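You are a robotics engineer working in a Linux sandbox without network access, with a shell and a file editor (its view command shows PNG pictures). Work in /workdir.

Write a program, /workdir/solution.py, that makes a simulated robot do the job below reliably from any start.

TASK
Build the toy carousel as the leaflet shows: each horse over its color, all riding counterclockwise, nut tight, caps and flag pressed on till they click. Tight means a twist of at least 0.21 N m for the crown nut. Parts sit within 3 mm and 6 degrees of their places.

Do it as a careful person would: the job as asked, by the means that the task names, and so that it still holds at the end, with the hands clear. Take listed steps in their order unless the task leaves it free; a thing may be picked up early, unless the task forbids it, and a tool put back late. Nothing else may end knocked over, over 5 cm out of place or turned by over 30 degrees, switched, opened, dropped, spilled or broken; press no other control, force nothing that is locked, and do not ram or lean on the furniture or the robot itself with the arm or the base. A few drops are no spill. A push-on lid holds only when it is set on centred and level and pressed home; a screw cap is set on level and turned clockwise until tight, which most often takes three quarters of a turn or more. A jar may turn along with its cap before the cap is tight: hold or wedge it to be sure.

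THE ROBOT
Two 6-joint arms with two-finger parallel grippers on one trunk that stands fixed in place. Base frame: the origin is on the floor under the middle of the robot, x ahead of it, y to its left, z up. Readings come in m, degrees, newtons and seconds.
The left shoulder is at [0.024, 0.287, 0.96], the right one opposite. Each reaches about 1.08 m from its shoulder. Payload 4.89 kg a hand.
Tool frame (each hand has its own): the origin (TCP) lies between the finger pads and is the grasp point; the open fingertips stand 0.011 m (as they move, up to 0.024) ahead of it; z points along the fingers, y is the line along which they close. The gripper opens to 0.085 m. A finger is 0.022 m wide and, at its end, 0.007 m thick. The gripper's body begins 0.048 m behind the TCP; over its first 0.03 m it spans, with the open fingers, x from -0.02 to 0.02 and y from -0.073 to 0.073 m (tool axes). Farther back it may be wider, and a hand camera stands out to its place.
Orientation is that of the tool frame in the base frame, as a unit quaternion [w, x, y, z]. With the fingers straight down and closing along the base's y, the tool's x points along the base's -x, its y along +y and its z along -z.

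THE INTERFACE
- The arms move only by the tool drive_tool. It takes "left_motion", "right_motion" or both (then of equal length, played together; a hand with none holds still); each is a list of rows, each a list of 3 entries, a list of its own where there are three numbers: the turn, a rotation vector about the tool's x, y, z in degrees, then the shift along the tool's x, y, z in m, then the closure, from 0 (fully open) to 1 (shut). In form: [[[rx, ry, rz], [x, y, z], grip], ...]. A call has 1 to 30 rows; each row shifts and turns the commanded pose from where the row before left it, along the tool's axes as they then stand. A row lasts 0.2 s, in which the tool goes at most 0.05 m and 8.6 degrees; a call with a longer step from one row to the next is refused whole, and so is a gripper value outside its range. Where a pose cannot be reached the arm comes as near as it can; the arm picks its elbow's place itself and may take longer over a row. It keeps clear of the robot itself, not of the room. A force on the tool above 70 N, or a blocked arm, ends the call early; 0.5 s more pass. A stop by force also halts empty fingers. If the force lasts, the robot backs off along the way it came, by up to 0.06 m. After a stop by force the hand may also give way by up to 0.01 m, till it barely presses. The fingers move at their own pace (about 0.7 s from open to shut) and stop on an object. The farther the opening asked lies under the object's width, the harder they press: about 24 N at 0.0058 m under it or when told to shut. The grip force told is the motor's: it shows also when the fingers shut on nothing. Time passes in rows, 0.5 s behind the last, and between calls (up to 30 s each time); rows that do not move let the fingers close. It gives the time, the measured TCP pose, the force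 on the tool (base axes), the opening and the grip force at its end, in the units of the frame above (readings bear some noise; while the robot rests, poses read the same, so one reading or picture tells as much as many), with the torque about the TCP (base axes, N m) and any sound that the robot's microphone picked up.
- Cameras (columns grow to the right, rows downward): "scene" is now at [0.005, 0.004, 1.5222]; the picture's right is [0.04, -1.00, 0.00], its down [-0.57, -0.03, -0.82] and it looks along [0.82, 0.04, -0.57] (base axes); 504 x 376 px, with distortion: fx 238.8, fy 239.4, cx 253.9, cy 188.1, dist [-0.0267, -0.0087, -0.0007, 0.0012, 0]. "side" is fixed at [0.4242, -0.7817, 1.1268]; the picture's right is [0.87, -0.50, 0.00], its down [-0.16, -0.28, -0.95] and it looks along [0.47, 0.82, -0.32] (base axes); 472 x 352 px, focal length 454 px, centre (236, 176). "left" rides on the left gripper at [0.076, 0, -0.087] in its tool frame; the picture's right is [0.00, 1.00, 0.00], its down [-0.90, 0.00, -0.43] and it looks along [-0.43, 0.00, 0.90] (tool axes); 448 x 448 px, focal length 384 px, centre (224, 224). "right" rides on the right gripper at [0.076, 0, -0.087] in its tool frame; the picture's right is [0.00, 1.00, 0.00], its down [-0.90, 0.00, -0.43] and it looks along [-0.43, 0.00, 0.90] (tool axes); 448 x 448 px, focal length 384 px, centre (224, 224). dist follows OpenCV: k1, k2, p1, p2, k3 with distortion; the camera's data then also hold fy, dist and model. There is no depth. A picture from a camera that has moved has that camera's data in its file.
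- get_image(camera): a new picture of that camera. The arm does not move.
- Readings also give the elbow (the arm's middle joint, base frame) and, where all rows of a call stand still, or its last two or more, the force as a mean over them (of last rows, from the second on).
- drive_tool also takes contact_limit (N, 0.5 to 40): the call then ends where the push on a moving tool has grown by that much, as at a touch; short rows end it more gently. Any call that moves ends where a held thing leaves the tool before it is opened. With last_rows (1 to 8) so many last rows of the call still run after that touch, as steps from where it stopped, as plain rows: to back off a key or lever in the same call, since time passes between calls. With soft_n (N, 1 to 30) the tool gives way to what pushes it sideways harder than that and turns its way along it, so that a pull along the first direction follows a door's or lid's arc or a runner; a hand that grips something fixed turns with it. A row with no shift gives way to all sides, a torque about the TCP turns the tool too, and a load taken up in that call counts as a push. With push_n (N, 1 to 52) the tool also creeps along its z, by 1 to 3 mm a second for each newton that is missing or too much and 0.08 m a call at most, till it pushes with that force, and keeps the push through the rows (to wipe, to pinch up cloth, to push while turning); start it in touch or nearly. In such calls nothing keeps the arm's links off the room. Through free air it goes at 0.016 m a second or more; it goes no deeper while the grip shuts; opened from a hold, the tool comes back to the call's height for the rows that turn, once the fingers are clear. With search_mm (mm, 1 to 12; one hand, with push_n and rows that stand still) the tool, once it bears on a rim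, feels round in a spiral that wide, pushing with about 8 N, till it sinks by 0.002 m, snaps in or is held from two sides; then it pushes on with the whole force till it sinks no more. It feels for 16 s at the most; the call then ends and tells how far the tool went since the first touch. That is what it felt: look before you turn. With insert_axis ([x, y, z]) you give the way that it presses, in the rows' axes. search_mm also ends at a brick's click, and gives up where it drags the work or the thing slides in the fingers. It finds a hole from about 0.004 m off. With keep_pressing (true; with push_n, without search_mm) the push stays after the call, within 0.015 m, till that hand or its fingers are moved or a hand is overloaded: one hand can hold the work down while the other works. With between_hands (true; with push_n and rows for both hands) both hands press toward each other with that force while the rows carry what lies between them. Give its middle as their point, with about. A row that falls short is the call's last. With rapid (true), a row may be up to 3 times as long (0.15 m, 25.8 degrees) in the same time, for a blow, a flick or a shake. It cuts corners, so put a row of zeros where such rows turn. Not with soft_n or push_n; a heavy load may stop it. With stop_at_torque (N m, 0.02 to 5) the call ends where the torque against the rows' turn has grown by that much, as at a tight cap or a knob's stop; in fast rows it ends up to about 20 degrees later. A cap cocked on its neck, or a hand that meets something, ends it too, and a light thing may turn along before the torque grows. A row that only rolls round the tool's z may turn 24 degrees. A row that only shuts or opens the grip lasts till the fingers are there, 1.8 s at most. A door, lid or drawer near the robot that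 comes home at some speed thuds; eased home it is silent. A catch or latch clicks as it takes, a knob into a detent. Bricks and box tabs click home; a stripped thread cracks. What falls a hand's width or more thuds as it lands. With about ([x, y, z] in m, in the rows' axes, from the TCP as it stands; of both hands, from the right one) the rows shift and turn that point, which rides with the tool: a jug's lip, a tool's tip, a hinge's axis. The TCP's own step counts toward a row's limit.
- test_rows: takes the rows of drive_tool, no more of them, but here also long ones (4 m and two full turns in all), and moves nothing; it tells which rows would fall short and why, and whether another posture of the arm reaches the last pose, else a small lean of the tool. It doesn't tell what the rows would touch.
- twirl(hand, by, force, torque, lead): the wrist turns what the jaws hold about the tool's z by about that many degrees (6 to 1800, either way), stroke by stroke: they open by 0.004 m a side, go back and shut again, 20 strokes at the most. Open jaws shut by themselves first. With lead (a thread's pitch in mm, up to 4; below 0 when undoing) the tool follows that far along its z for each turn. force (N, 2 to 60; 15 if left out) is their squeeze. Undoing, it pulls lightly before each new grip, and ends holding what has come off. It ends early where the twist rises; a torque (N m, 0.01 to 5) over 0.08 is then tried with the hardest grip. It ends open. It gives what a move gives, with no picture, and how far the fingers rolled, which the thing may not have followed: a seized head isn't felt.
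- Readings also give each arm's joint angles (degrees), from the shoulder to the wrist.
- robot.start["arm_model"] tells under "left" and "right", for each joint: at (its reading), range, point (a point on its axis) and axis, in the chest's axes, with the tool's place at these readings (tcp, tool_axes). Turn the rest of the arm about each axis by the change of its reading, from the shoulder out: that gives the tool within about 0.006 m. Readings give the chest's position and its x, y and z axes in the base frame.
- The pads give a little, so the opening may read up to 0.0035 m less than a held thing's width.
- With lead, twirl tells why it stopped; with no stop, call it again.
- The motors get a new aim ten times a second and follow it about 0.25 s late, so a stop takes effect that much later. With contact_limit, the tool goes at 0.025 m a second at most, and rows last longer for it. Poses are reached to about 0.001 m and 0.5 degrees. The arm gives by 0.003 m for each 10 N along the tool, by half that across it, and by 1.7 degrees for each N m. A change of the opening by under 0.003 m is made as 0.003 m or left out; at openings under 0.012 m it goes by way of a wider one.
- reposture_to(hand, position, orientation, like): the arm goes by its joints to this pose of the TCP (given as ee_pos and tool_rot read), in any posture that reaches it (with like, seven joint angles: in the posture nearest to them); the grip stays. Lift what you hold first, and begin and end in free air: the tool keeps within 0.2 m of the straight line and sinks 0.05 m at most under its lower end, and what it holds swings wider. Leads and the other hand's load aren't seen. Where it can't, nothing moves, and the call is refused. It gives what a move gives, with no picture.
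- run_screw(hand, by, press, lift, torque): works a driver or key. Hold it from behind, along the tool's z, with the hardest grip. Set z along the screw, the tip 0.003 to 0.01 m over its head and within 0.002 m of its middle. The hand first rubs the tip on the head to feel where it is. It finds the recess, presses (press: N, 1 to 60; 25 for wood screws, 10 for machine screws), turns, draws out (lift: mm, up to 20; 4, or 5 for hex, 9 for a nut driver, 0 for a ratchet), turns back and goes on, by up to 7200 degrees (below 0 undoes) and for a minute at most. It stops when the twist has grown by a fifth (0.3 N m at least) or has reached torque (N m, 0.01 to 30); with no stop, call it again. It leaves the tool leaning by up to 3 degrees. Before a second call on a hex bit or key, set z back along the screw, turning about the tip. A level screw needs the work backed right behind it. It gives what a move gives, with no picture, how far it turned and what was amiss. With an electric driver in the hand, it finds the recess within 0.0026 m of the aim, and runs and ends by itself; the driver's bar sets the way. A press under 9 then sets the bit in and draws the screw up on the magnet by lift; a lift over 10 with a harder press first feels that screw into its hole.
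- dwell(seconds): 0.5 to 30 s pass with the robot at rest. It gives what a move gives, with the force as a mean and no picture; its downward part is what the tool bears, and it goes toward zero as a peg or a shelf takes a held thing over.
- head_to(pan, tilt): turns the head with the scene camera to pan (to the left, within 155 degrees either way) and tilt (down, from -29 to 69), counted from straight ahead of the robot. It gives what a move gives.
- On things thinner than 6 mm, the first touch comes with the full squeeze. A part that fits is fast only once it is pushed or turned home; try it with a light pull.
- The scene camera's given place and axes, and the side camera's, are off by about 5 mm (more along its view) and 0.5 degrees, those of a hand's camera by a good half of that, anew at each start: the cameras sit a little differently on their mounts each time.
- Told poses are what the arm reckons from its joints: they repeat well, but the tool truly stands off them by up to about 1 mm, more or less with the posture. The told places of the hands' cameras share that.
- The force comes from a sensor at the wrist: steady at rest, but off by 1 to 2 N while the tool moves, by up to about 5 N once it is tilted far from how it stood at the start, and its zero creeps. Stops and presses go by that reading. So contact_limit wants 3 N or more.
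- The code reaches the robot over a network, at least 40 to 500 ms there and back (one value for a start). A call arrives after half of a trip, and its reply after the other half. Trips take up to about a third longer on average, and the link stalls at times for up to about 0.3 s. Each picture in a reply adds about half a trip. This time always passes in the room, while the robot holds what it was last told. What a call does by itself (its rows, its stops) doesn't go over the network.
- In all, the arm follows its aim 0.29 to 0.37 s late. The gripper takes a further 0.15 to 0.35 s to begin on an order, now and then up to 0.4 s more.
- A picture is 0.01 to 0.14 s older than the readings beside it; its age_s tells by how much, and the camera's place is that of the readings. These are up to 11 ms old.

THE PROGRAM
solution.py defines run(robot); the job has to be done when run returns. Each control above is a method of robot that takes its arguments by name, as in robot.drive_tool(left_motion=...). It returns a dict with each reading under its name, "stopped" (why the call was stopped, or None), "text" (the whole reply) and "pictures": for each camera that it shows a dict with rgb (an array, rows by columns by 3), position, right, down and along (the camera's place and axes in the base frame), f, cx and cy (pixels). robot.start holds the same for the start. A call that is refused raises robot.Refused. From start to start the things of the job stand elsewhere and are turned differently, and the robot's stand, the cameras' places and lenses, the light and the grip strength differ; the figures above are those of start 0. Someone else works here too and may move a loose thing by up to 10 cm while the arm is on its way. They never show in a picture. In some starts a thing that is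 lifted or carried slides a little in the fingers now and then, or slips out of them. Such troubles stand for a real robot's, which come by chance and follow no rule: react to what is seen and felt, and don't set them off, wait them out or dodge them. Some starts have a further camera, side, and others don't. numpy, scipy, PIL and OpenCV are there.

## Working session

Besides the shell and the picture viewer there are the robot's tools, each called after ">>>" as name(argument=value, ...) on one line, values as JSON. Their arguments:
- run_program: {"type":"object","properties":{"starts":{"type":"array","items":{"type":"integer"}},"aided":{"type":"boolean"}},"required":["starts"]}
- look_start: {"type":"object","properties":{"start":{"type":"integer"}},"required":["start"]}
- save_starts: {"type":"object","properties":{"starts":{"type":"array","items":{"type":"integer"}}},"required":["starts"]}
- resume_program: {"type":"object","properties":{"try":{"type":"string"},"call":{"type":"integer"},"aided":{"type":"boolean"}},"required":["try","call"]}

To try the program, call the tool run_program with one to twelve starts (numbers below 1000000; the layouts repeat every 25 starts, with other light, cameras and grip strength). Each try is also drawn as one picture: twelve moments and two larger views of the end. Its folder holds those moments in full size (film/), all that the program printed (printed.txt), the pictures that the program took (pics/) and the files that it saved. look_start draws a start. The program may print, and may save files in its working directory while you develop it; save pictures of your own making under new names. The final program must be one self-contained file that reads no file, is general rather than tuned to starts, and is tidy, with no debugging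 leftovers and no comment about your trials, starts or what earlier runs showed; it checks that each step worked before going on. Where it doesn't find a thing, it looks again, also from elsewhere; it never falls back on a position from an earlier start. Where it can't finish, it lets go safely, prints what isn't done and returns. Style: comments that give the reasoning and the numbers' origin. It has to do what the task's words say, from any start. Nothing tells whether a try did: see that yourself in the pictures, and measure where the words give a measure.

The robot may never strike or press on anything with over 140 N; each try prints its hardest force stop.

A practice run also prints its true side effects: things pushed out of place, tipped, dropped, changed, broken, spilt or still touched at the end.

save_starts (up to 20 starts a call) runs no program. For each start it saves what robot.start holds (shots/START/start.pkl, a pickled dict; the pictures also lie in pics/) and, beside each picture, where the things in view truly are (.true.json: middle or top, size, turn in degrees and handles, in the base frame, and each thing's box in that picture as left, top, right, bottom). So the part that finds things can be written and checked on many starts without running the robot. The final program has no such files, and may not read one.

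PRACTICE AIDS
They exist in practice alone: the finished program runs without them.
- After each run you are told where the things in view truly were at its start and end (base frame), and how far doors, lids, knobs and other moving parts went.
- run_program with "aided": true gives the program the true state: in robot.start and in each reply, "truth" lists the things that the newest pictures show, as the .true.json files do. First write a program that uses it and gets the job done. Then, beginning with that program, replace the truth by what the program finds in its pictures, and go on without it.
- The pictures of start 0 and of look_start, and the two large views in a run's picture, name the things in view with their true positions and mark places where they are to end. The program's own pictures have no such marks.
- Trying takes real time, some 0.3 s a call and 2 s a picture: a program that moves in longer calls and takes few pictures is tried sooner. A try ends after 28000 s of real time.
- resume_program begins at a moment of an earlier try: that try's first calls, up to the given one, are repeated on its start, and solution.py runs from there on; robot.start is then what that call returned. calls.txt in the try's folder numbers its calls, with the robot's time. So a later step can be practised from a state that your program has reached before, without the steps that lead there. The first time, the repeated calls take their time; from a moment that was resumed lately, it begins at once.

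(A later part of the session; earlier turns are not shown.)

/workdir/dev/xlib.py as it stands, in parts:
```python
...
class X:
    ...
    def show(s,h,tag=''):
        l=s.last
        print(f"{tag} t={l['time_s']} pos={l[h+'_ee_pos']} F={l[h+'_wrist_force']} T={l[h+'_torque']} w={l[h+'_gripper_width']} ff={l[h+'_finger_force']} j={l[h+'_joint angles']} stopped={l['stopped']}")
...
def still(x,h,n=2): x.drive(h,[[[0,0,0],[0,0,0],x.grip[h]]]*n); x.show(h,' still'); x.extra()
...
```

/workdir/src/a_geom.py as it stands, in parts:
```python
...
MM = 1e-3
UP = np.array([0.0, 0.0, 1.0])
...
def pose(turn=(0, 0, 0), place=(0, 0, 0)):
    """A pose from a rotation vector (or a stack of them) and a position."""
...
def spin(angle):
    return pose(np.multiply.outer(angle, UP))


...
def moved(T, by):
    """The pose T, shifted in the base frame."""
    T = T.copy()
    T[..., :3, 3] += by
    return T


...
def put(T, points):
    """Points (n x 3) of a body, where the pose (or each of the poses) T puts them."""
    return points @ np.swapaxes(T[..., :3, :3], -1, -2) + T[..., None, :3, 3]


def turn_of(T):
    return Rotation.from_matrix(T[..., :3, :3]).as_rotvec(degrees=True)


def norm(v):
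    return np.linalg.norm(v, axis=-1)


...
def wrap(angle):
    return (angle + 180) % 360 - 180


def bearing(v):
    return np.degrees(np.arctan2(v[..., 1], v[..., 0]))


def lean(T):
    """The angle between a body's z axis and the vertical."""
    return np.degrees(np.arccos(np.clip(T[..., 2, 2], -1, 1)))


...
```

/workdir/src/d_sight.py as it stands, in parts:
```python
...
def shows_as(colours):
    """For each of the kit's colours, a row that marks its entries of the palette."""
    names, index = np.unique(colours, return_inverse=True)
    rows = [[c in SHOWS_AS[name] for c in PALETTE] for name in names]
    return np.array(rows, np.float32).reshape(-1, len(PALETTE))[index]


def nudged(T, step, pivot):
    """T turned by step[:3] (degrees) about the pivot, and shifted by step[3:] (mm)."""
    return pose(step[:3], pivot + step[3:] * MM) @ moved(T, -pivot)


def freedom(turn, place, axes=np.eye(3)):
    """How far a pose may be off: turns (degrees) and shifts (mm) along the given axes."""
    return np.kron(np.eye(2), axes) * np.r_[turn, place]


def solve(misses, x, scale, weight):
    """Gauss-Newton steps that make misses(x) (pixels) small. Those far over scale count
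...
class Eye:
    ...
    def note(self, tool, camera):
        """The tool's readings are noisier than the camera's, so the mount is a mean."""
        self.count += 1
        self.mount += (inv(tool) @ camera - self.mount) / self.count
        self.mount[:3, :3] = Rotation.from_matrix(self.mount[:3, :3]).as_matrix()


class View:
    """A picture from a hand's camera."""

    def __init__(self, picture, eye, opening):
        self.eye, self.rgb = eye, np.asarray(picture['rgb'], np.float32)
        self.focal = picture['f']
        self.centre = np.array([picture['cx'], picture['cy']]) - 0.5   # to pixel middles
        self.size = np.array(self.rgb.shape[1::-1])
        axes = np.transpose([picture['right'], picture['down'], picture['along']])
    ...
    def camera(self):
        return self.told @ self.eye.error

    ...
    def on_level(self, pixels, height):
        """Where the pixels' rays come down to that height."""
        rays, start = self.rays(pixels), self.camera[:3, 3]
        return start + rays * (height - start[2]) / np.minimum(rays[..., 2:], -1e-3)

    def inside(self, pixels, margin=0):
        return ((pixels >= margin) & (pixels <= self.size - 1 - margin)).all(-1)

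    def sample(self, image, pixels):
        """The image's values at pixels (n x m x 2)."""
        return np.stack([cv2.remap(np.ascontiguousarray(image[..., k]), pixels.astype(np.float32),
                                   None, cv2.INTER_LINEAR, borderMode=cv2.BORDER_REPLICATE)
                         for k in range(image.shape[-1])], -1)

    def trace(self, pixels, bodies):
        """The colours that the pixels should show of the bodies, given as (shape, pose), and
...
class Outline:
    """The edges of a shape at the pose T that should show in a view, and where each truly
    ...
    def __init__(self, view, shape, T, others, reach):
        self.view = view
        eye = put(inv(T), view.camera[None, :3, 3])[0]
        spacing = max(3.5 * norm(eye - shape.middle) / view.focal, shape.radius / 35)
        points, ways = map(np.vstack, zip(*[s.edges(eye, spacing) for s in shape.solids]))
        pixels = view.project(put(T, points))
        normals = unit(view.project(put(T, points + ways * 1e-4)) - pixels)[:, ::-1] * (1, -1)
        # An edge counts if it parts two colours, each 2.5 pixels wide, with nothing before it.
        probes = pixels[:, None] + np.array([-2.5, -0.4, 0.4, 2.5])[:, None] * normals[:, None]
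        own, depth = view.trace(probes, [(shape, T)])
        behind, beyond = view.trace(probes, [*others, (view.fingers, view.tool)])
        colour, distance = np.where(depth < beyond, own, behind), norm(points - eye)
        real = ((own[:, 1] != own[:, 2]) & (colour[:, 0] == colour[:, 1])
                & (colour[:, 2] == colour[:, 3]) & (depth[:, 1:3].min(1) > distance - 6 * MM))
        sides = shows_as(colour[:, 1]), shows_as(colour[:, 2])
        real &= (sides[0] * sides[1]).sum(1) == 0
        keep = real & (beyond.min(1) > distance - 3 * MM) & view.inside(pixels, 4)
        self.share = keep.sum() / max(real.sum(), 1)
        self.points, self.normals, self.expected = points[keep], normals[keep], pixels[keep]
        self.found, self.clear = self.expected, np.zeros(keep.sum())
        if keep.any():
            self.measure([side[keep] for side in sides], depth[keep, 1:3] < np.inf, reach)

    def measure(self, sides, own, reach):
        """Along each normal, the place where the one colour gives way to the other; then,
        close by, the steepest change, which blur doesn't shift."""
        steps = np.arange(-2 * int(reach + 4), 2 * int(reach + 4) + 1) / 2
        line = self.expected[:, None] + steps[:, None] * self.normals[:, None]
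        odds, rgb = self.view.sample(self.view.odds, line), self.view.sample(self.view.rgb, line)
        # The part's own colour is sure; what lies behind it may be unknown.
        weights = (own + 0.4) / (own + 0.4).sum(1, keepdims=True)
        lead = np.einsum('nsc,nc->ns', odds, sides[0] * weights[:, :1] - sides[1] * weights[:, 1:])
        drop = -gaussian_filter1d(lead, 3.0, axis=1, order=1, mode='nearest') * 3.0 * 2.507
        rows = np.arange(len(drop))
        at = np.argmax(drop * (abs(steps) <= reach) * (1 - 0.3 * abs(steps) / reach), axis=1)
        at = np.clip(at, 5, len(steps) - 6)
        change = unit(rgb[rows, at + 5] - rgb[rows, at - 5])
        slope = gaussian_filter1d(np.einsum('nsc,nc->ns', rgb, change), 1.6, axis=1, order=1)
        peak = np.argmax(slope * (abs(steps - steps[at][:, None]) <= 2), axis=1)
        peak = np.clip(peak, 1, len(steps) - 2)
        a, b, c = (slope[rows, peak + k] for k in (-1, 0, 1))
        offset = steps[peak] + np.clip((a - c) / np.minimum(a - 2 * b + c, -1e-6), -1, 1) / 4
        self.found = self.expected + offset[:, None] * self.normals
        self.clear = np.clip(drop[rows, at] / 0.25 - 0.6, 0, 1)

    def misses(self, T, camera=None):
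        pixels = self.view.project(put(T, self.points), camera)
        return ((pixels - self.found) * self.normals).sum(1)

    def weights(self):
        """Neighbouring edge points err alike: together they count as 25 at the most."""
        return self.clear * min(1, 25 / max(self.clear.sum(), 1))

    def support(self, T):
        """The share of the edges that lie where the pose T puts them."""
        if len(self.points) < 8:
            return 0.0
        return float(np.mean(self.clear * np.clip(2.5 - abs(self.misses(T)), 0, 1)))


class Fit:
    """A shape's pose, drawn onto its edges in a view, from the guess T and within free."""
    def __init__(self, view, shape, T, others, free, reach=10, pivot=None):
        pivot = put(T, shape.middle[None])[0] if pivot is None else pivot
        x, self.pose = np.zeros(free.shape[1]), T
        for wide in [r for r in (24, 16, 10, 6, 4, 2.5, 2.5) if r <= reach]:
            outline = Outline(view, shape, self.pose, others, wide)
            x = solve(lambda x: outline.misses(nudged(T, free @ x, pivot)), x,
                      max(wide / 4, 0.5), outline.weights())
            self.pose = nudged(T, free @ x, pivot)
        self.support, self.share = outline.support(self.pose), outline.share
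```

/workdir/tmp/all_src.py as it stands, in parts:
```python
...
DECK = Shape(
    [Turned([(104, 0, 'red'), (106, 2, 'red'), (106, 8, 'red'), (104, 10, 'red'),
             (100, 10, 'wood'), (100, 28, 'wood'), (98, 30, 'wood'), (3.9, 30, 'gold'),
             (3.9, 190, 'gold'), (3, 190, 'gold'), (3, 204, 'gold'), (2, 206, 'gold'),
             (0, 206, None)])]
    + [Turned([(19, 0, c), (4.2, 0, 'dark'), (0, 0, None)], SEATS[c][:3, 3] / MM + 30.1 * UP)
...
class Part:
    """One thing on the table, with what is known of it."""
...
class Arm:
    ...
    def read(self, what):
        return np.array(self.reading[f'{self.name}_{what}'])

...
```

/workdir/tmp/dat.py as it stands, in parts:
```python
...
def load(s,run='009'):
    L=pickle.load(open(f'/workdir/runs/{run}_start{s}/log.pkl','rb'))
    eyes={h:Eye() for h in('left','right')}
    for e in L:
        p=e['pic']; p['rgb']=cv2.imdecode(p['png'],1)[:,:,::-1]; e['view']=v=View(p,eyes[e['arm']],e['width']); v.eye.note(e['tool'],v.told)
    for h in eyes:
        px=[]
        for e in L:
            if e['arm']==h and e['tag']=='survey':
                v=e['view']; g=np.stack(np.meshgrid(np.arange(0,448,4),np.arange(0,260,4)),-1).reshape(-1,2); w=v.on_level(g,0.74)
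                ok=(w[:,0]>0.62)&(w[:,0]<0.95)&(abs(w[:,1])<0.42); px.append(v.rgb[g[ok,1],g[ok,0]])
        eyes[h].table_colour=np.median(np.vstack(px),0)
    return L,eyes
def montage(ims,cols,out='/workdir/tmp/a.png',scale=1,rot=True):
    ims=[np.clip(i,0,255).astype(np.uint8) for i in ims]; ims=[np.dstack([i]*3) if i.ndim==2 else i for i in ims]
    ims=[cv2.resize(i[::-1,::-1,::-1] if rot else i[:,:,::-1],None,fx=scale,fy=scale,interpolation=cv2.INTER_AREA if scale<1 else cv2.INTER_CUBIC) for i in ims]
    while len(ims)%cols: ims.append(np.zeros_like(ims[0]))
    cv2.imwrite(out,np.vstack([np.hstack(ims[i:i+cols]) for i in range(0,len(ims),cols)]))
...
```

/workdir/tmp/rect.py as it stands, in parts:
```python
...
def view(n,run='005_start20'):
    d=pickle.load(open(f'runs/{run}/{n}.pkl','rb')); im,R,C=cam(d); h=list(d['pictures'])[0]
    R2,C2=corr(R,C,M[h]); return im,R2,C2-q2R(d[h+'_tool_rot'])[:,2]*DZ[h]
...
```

View /workdir/tmp/a.png

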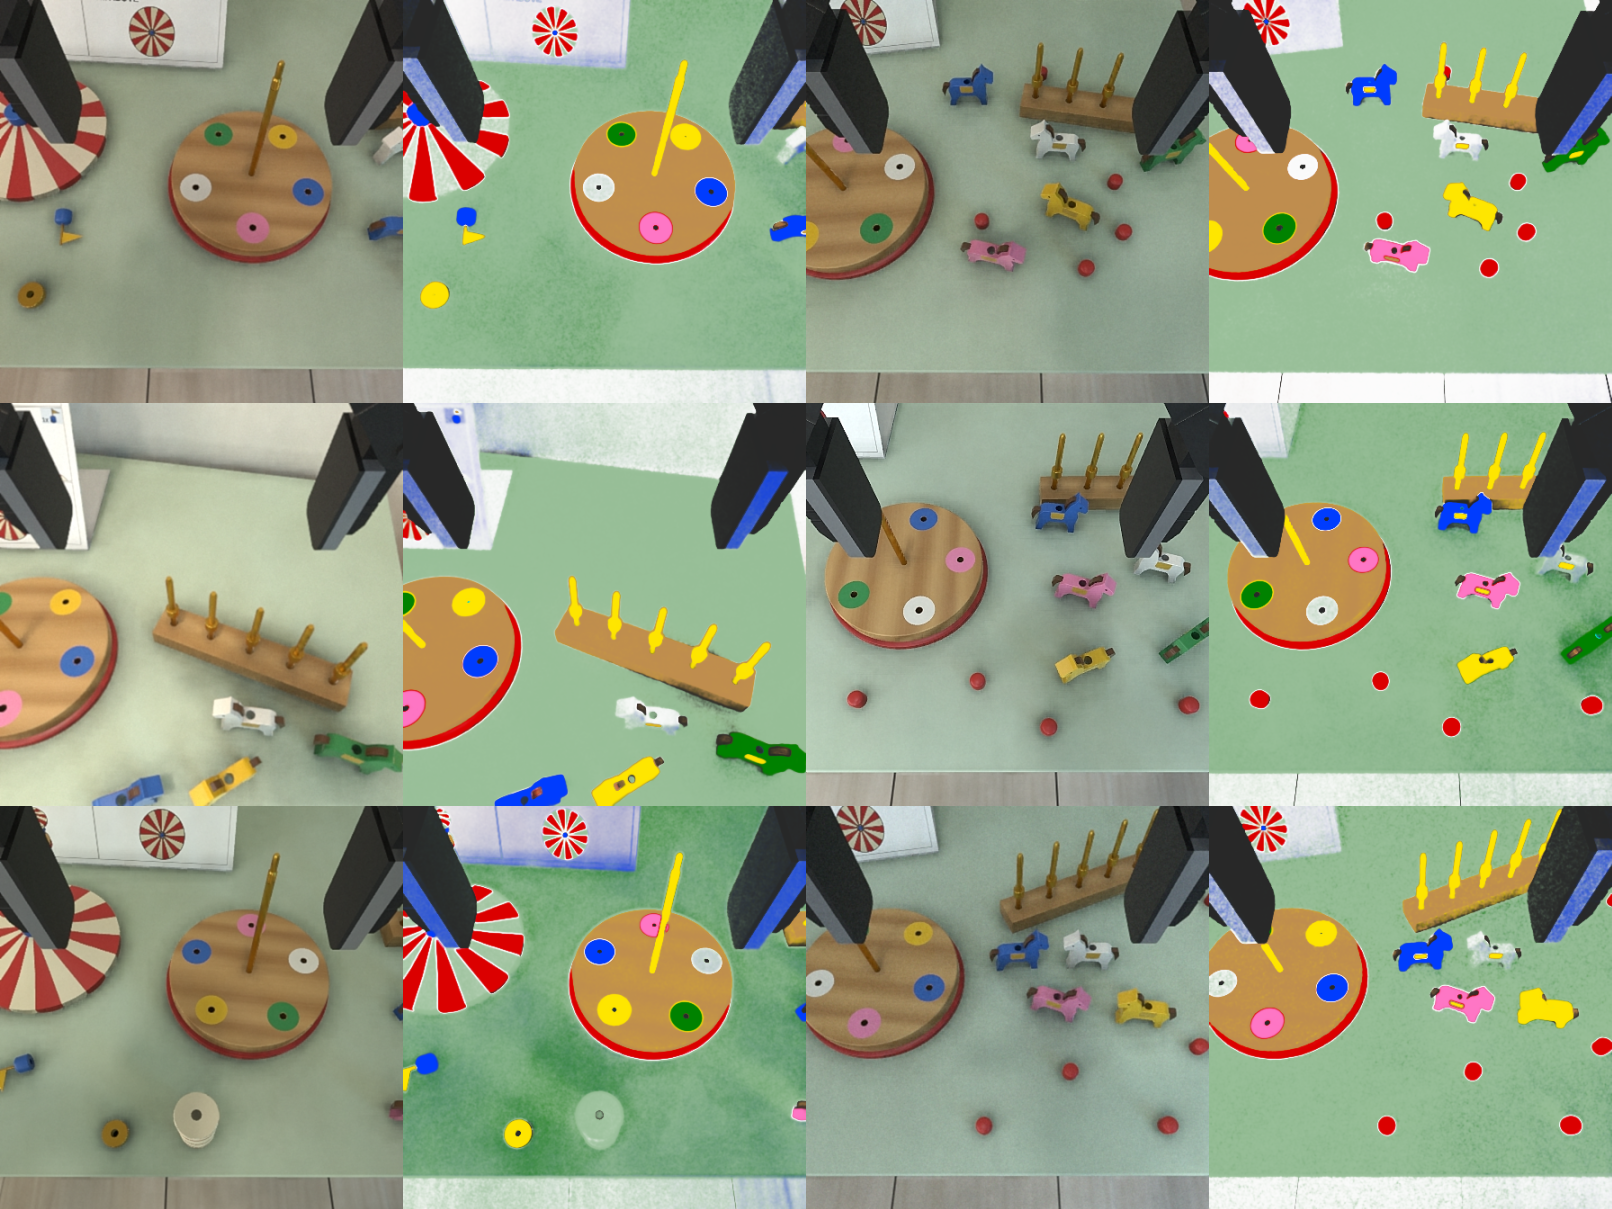

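```bash
cd /workdir/tmp; cat > m3.py <<'E'
from dat import *
for s in (25,28,30,33,35):
    L,eyes=load(s)
    for h in eyes:
        out=[]
        for e in [e for e in L if e['arm']==h][:22]:
            v=e['view']; q=np.log((cv2.GaussianBlur(v.rgb,(0,0),1.5)[::4,::4]+6)/(eyes[h].table_colour+6)).reshape(-1,3); f=np.c_[q[:,0]-q[:,1],q[:,2]-q[:,1]]; c=np.zeros(2)
            for r in(0.08,0.06,0.05,0.04,0.04):
                ok=(norm(f-c)<r)&(q[:,1]>-0.5); c=np.median(f[ok],0)
            out.append('%d,%d,%d'%(c[0]*100,c[1]*100,100*np.median(q[ok,1])))
        print(s,h,eyes[h].table_colour,' '.join(out))
ims=[]
for s in (27,33,30):
    L,eyes=load(s); ims+=[e['view'].rgb for e in L if e.get('part')=='column' and e['tag'] in('pre','at','carried','back')]
montage(ims,4,scale=0.9)
E
python m3.py
```

```text
25 left [135. 133. 113.] -5,0,1 -7,0,14 -7,0,1 -6,0,10 -6,0,12 -7,0,8 -6,0,9 -6,0,15 -7,0,10 -5,0,14 -5,0,25 -5,0,23 -5,0,14 -7,0,11 -5,0,23 -5,0,18 -5,-1,7 5,-1,16 5,-1,22 5,-1,6 5,-1,20 5,-1,14
25 right [133. 141. 125.] -2,0,13 -1,0,12 -1,0,2 -2,0,5 0,0,11 0,-1,21 0,-1,4 0,0,9 0,0,16 0,-1,4 -2,0,0 -2,0,4 -2,0,10 -2,0,9 -2,0,15 -2,0,12 -2,0,0 -1,0,6 -4,0,1 -4,0,-4 -2,0,1 -1,0,4
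28 left [168. 158. 134.] 3,1,-12 1,6,-3 1,0,19 -10,1,7 2,4,0 -5,10,17 1,0,32 1,0,18 -10,1,7 1,0,9 1,0,2 1,0,6 1,-1,-6 1,-1,-8 1,-1,-5 1,0,13 0,7,-1 0,6,-11 0,6,-12 0,7,-11 0,8,-2 0,7,-2
28 right [190. 196. 169.] -2,0,7 -1,-1,10 -1,-1,2 -2,-1,3 -1,-2,11 0,-2,11 0,-1,9 0,-1,10 0,-1,2 0,0,11 0,-1,-2 -1,-1,12 0,-1,7 -1,-1,15 0,-1,7 0,-1,5 0,-1,1 0,-1,-4 -1,0,6 0,-1,4 -1,0,9 0,-1,-1
30 left [124. 126. 109.] 4,3,-7 2,5,-5 2,-1,13 -10,1,16 3,3,2 -4,9,21 -10,0,7 2,0,23 -10,1,6 3,4,-8 3,4,-4 3,4,-1 3,4,8 2,0,-4 3,4,-8 3,4,-6 2,0,14 2,0,13 2,0,15 2,0,17 2,0,17 2,0,10
30 right [159. 166. 150.] -7,0,13 -6,0,3 -6,0,7 -7,0,13 -6,0,13 -6,0,8 -6,0,4 -5,0,15 -5,0,13 -6,0,6 -7,0,-5 -8,0,1 -8,0,1 -7,0,3 -6,0,2 -6,0,5 -6,0,10 -6,0,14 -7,0,-29 -7,0,-22 -6,0,16 -5,0,17
33 left [140. 138. 114.] 4,1,-7 2,4,-3 2,0,14 -10,1,13 -9,0,14 0,0,10 2,0,21 2,0,25 -9,1,14 1,6,-8 1,6,-11 1,6,-4 1,6,-4 1,0,-17 1,6,-4 1,6,-5 2,0,17 2,0,22 2,0,25 2,0,25 2,0,19 2,0,25
33 right [135. 139. 120.] -7,1,18 -6,0,15 -6,0,14 -7,0,11 -5,0,14 -5,-1,21 -5,0,18 -5,0,19 -6,0,-5 -7,1,-6 -7,1,5 -7,1,11 -6,0,14 -7,1,8 -6,0,5 -6,0,7 -6,0,-6 -6,0,-1 -6,0,-3 -6,0,10 -6,0,10 -6,0,3
35 left [137. 139. 121.] 2,2,-7 0,6,-15 0,0,24 -1,6,0 0,5,6 -7,11,24 0,0,18 0,0,21 -8,0,-9 0,0,13 0,0,8 0,0,9 0,0,12 0,0,12 0,0,17 0,0,14 0,0,22 0,0,27 0,0,12 0,0,23 0,0,21 0,0,19
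35 right [140. 150. 137.] -6,0,10 -5,0,9 -6,-1,11 -6,0,-2 -5,0,10 -5,-1,0 -5,-1,1 -4,0,12 -5,0,6 -5,-1,12 -5,0,2 -6,0,-11 -6,0,-1 -6,0,3 -5,0,6 -6,0,-5 -5,0,2 -5,-1,-5 -5,-2,-15 -5,-2,-26 -5,0,-3 -5,0,3
```

View /workdir/tmp/a.png

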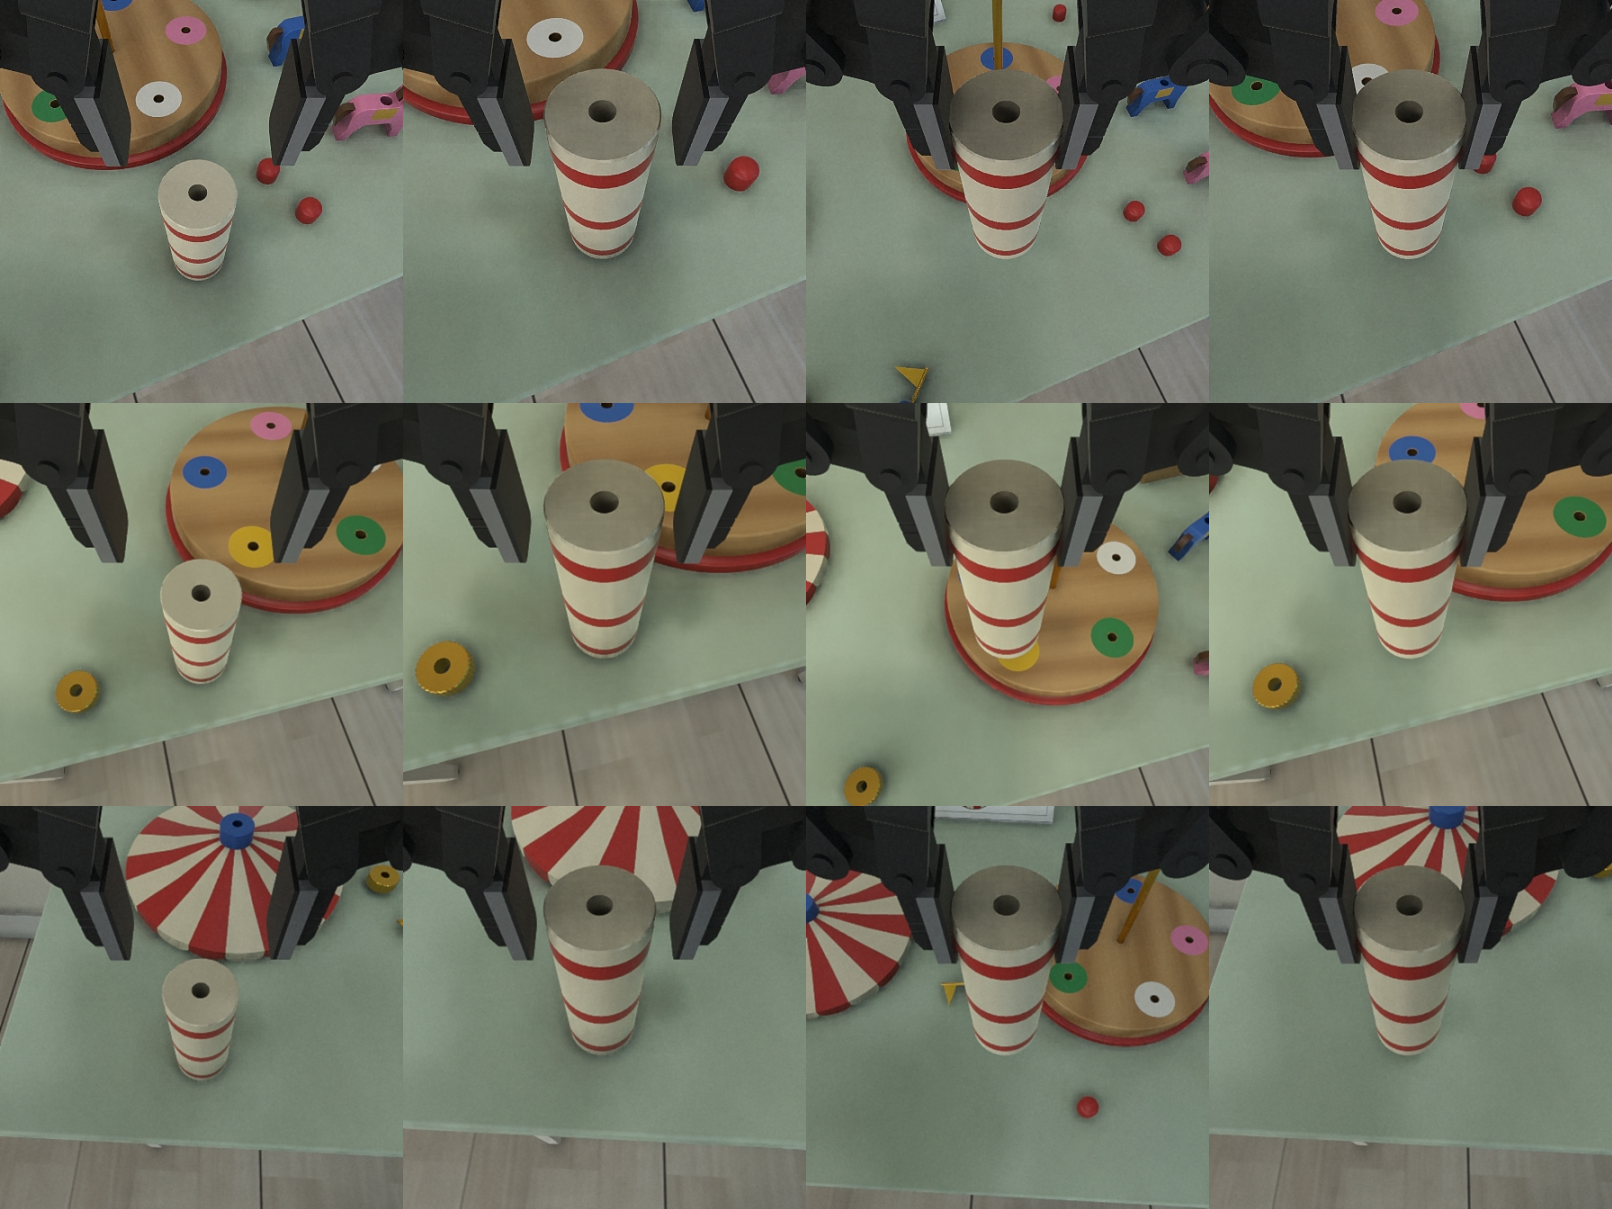

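```bash
cd /workdir; python - <<'E'
s=open('src/d_sight.py').read()
s=s.replace('''        self.mount[:3, :3] = Rotation.from_matrix(self.mount[:3, :3]).as_matrix()
''','''        self.mount[:3, :3] = Rotation.from_matrix(self.mount[:3, :3]).as_matrix()

    def learn_table(self, rgb):
        """In a picture from over the table, its hue is the commonest among the bright ones."""
        rgb = cv2.GaussianBlur(rgb, (0, 0), 1.5).reshape(-1, 3)
        rgb = rgb[rgb.max(1) > 70]
        hue = np.log((rgb[:, ::2] + 6) / (rgb[:, 1:2] + 6))
        counts, steps, _ = np.histogram2d(*hue.T, bins=100, range=[(-0.5, 0.5)] * 2)
        peak = np.unravel_index(cv2.GaussianBlur(counts, (0, 0), 1).argmax(), counts.shape)
        self.table_colour = rgb[norm(hue - steps[list(peak)] - 0.005) < 0.03].mean(0)
''')
s=s.replace('''        self.found, self.clear = self.expected, np.zeros(keep.sum())
''','''        self.found, self.clear, self.ground = self.expected, np.zeros(keep.sum()), 0.0
''')
s=s.replace('''        self.clear = np.clip(drop[rows, at] / 0.25 - 0.6, 0, 1)
''','''        self.clear = np.clip(drop[rows, at] / 0.25 - 0.6, 0, 1)
        # How much of the table that should lie round the part is there.
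        bare = np.r_[odds[sides[0][:, 0] > 0, 0, 0], odds[sides[1][:, 0] > 0, -1, 0]]
        self.ground = (bare.sum() + 2) / (len(bare) + 2)
''')
s=s.replace('''        self.support, self.share = outline.support(self.pose), outline.share
''','''        self.support, self.share = outline.support(self.pose), outline.share
        self.ground = outline.ground


# The ways in which each kind of part lies still, as turns from upright; the usual one first.
UPRIGHT, LYING, INVERTED = (0, 0, 0), (0, 90, 0), (0, 180, 0)
RESTS = {
    'deck': [pose(UPRIGHT)], 'rack': [pose(UPRIGHT)], 'canopy': [pose(UPRIGHT)],
    'column': [pose(UPRIGHT), pose(LYING)],
    'pole': [pose(LYING)],
    'horse': [pose(UPRIGHT), pose((90, 0, 0)), pose((-90, 0, 0))],
    'cap': [pose(UPRIGHT), pose(LYING), pose(INVERTED)],
    'nut': [pose(UPRIGHT), pose(LYING)],
    'flag': [*(pose(LYING) @ spin(a) for a in (80, -80, 130, -130, 180)), pose(UPRIGHT)],
}


def set_down(shape, T, place):
    """The shape, turned as T is, with its middle over place and its lowest point on it."""
    T = moved(T, -T[:3, 3])
    return moved(T, place - np.r_[put(T, shape.middle[None])[0, :2], put(T, shape.corners)[:, 2].min()])


def slack(part, T, place=4.0, height=0.0):
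    """What is uncertain in the pose T of a part that lies still."""
    if part.kind == 'pole' and lean(T) < 20:
        return freedom((1.5, 1.5, 0), (place / 2, place / 2, height))
    free = freedom((0, 0, 8), (place, place, height))
    if part.kind in ('flag', 'pole') and lean(T) > 20:
        free[:3, 0], free[:3, 1] = 20 * T[:3, 2], 1.5 * np.cross(T[:3, 2], UP)
    return free


def pixel_grid(low, high, step):
    return np.stack(np.meshgrid(*(np.arange(a, b, step) for a, b in zip(low, high))), -1)


def stray_blobs(view, part, others, level):
    """The middles of patches in the part's colour that nothing known accounts for and that
    are big enough, largest first."""
    own = shows_as([part.colour])[0]
    mask = (view.odds @ own)[::2, ::2] > 0.55
    pixels = np.argwhere(mask)[:, ::-1] * 2.0
    for off in ((0, 0), (3, 3), (3, -3), (-3, 3), (-3, -3)):
        colour, _ = view.trace(pixels + off, [*others, (view.fingers, view.tool)])
        pixels = pixels[(colour != 'finger') & (shows_as(colour) @ own == 0)]
    mask = np.zeros(mask.shape, np.uint8)
    mask[tuple((pixels.T[::-1] / 2).astype(int))] = 1
    mask = cv2.morphologyEx(mask, cv2.MORPH_OPEN, np.ones((2, 2), np.uint8))
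    _, _, stats, middles = cv2.connectedComponentsWithStats(mask)
    middles, area = middles[1:] * 2, stats[1:, 4] * 4
    size = part.shape.radius * view.focal / norm(view.on_level(middles, level) - view.camera[:3, 3])
    fits = (area > 0.06 * size ** 2) & (area < 6 * size ** 2) & (size > 7)
    return middles[fits][np.argsort(-area[fits])]


def guesses(view, part, others, blob, level, rests):
    """Poses on that level near a blob, the likeliest first. Each way to lie and each heading
    is drawn once and slid over the picture, to where its colours explain the most."""
    shape = part.shape
    middle = view.on_level(blob, level + shape.middle[2])
    distance = norm(middle - view.camera[:3, 3])
    radius = 1.2 * shape.radius * view.focal / distance
    step = max(radius / 22, 1)
    reach = round(radius / step) * step
    wide = pixel_grid(blob - 1.6 * reach, blob + 1.6 * reach, step)
    inner = pixel_grid(blob - reach, blob + reach, step)
    colour, depth = view.trace(wide, [*others, (view.fingers, view.tool)])
    odds = view.sample(view.odds, wide)
    known = (odds * shows_as(colour.ravel()).reshape(odds.shape)).sum(-1)
    seen = view.inside(wide) & (depth > distance - shape.radius / 2)
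    gains = {c: np.float32(seen * (odds @ shows_as([c])[0] - known)) for c in set(shape.colours)}
    found = []
    for rest in rests:
        alike = shape.is_round and abs(rest[2, 2]) > 0.9 and part.kind != 'deck'
        for heading in [0] if alike else range(0, 360, 15):
            T = set_down(shape, spin(heading) @ rest, np.zeros(3))
            height = level + put(T, shape.middle[None])[0, 2]
            T = moved(T, np.r_[view.on_level(blob, height)[:2], level])
            drawn, _ = view.trace(inner, [(shape, T)])
            score = sum(cv2.matchTemplate(gain, np.float32(drawn == c), cv2.TM_CCORR)
                        for c, gain in gains.items())
            by = wide[np.unravel_index(score.argmax(), score.shape)] - inner[0, 0]
            T = moved(T, view.on_level(blob + by, height) - view.on_level(blob, height))
            found.append((score.max() / max((drawn != '').sum(), 1), score.max(), T))
    found.sort(key=lambda f: -f[1])
    return [T for filled, _, T in found[:6] if filled > 0.25]


def search(view, part, others, level, rests, height=0.0):
    """The part's fit in a view, wherever it lies on that level; None if it doesn't show."""
    for blob in stray_blobs(view, part, others, level)[:6]:
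        fits = [Fit(view, part.shape, T, others, slack(part, T, 4 + height, height),
                    16 if height else 6) for T in guesses(view, part, others, blob, level, rests)]
        fits = [f for f in fits if f.support > 0.55 and f.share > 0.5 and f.ground > 0.45]
        if fits:
            return max(fits, key=lambda f: f.support)
    return None


def calibrate(eye, views, T):
    """The camera's error on its mount, and the deck's pose (guess: T), that agree with views
    from several sides. Gives that pose and the support in the worst view."""
    def unpack(x):
        return (eye.error @ pose(x[:3] * 0.4, x[3:6] * 3 * MM),
                nudged(T, freedom((0, 0, 5), (10, 10, 10))[:, 2:] @ x[6:], T[:3, 3]))

    def misses(x):
        error, deck = unpack(x)
        return np.concatenate([o.misses(deck, o.view.told @ error) for o in outlines])
''')
open('src/d_sight.py','w').write(s)
E
cat >> src/d_sight.py <<'E'
E
python - <<'E'
s=open('/workdir/src/d_sight.py').read()
i=s.index('def calibrate(')
s=s[:i]+'''def calibrate(eye, views, T):
    """Finds the camera's error on its mount, and the deck's pose (guess: T), that agree with
    views from several sides. Gives that pose and the support in the worst view. The mount
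    is said to be off by about 3 mm and 0.3 degrees."""
    def error(x):
        return pose(x[:3] * 0.3, x[3:6] * 3 * MM)

    def deck(x):
        return nudged(T, np.r_[0, 0, x[6] * 5, x[7:] * 10], T[:3, 3])

    def misses(x):
        return np.concatenate([o.misses(deck(x), o.view.told @ error(x)) for o in outlines])

    x = np.r_[turn_of(eye.error) / 0.3, eye.error[:3, 3] / (3 * MM), np.zeros(4)]
    for reach in (16, 10, 6, 4, 2.5, 2.5):
        outlines = [Outline(view, DECK, deck(x), [], reach) for view in views]
        x = solve(misses, x, max(reach / 4, 0.5), np.concatenate([o.weights() for o in outlines]))
        eye.error = error(x)
    return deck(x), min(o.support(deck(x)) for o in outlines)
'''
open('/workdir/src/d_sight.py','w').write(s)
s=open('/workdir/tmp/dat.py').read()
i=s.index("        px=[]"); j=s.index("    return L,eyes")
s=s[:i]+"        eyes[h].learn_table([e for e in L if e['arm']==h][1]['view'].rgb)\n"+s[j:]
open('/workdir/tmp/dat.py','w').write(s)
E
cd tmp; cat > m4.py <<'E'
from dat import *
res={}
for s in range(25,37):
    L,eyes=load(s); deck=Part('deck',DECK,'wood')
    for h in eyes:
        E=[e for e in L if e['arm']==h and e['tag'] in('survey','deck')]; t=time.time()
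        tr=lambda e:[a for a in e['truth'] if 'deck' in a['name']]
        last=tr(E[-1])[0]; E=[e for e in E if tr(e) and norm(np.subtract(tr(e)[0]['centre'],last['centre']))<1e-3 and (e['tag']=='deck' or e is E[1])]
        f=search(E[0]['view'],deck,[],0.74,RESTS['deck'],15)
        if not f: print(s,h,'not found'); continue
        t1=time.time(); T,sup=calibrate(eyes[h],[e['view'] for e in E],f.pose); res[s,h]=eyes[h].error,T
        print(s,h,len(E),'first %.2f %.2f %.2f'%(f.support,f.share,f.ground),'sup %.2f'%sup,turn_of(eyes[h].error),eyes[h].error[:3,3]/MM,'deck',(T[:3,3]-np.r_[last['centre'][:2],0.74])/MM,'%.2f'%wrap(bearing(T[:2,0])-last['yaw']),'%.1f %.1f'%(t1-t,time.time()-t1))
pickle.dump(res,open('cal.pkl','wb'))
E
python m4.py
```

```text
25 left 7 first 0.98 1.00 0.90 sup 0.94 [ 0.18 -0.09 -0.34] [0.48 0.57 2.37] deck [-0.21 -0.82  0.41] -0.14 1.1 1.4
25 right 7 first 0.99 0.63 0.89 sup 0.94 [ 0.2   0.01 -0.15] [ 1.69 -1.46  0.41] deck [-0.12 -0.58  0.33] 143.83 1.1 1.3
26 left 7 first 1.00 1.00 0.91 sup 0.85 [ 0.2   0.2  -0.01] [-0.29  2.32  1.52] deck [0.18 0.1  0.1 ] 0.39 1.2 1.4
26 right 7 first 1.00 0.62 0.91 sup 0.93 [ 0.04 -0.01 -0.31] [1.24 3.3  3.1 ] deck [-0.54 -0.15 -1.07] -143.63 1.1 1.3
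27 left 7 first 1.00 1.00 0.92 sup 0.93 [ 0.05 -0.27  0.14] [0.12 1.55 1.5 ] deck [-0.89  0.23 -0.12] 0.31 1.2 1.4
27 right 5 first 1.00 0.83 0.92 sup 0.93 [-0.17 -0.06  0.05] [-1.83 -0.61  2.67] deck [-0.69  0.56 -0.99] 0.20 1.1 1.0
28 left 6 first 1.00 0.97 0.89 sup 0.96 [ 0.04 -0.13 -0.07] [ 0.97 -0.12  2.61] deck [ 0.14 -0.16  0.34] -0.22 1.3 1.1
28 right 5 first 0.99 0.73 0.91 sup 0.94 [ 0.1  -0.34 -0.11] [-3.56  0.32 -1.76] deck [ 0.75 -0.69 -1.1 ] -0.35 1.0 1.0
29 left 5 first 1.00 0.92 0.94 sup 0.95 [-0.11  0.11 -0.11] [ 3.47 -1.89 -1.85] deck [-0.88  1.04 -0.39] 0.40 1.1 1.0
29 right 7 first 0.99 1.00 0.76 sup 0.97 [-0.23  0.14 -0.01] [1.06 1.43 0.49] deck [-0.35  0.72  0.1 ] 0.25 1.1 1.4
30 left 7 first 0.96 0.99 0.91 sup 0.93 [-0.02  0.23  0.16] [-1.32 -2.8  -3.89] deck [-0.38 -0.09  1.09] -0.30 1.2 1.4
30 right 7 first 0.99 1.00 0.90 sup 0.93 [ 0.28 -0.11  0.03] [-2.06  4.34 -0.07] deck [-0.41 -0.03 -0.35] 71.55 1.2 1.3
31 left 7 first 1.00 0.93 0.90 sup 0.88 [ 0.28  0.07 -0.43] [ 2.49  2.66 -2.83] deck [ 0.63 -1.53  0.45] 0.13 1.1 1.4
31 right 7 first 0.96 1.00 0.73 sup 0.94 [ 0.19 -0.07 -0.11] [2.65 2.08 3.31] deck [ 0.82 -0.56 -0.09] 0.00 1.1 1.3
32 left 7 first 1.00 1.00 0.79 sup 0.93 [0.29 0.02 0.21] [ 0.04  0.84 -1.37] deck [ 0.05  1.03 -0.1 ] 0.11 1.2 1.5
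32 right 5 first 0.97 1.00 0.89 sup 0.96 [0.5  0.02 0.07] [ 0.62 -0.61  1.89] deck [ 0.06  0.11 -0.96] -0.04 1.2 1.0
33 left 6 first 1.00 1.00 0.89 sup 0.81 [ 0.08 -0.08  0.01] [-0.96  0.76  5.22] deck [ 0.84 -0.47  1.26] -0.50 1.2 1.2
33 right not found
34 left 7 first 0.97 1.00 0.92 sup 0.89 [-0.1  -0.06 -0.34] [-0.77 -0.27  1.33] deck [-0.2   0.17  0.55] 0.38 1.1 1.3
34 right 7 first 0.93 0.77 0.88 sup 0.95 [-0.2  -0.1  -0.09] [ 1.59 -1.93 -4.17] deck [-0.38  0.82  0.07] 0.33 1.1 1.4
35 left 7 first 0.97 0.99 0.92 sup 0.96 [-0.01  0.1  -0.19] [ 0.27  0.58 -7.83] deck [-0.26 -0.2   0.23] 0.24 1.1 1.3
35 right 7 first 0.98 0.91 0.91 sup 0.93 [0.06 0.01 0.13] [-2.71 -1.42  6.79] deck [-0.42 -0.77 -0.47] 0.07 1.1 1.3
36 left 7 first 1.00 0.92 0.90 sup 0.95 [-0.01  0.22  0.04] [-1.26 -0.21 -0.4 ] deck [ 0.08 -0.83  0.31] 0.14 1.1 1.2
36 right 7 first 0.97 1.00 0.91 sup 0.93 [ 0.17 -0.33  0.24] [ 2.35 -2.26 -3.27] deck [ 0.32 -0.55 -0.17] 72.03 1.0 1.4
```

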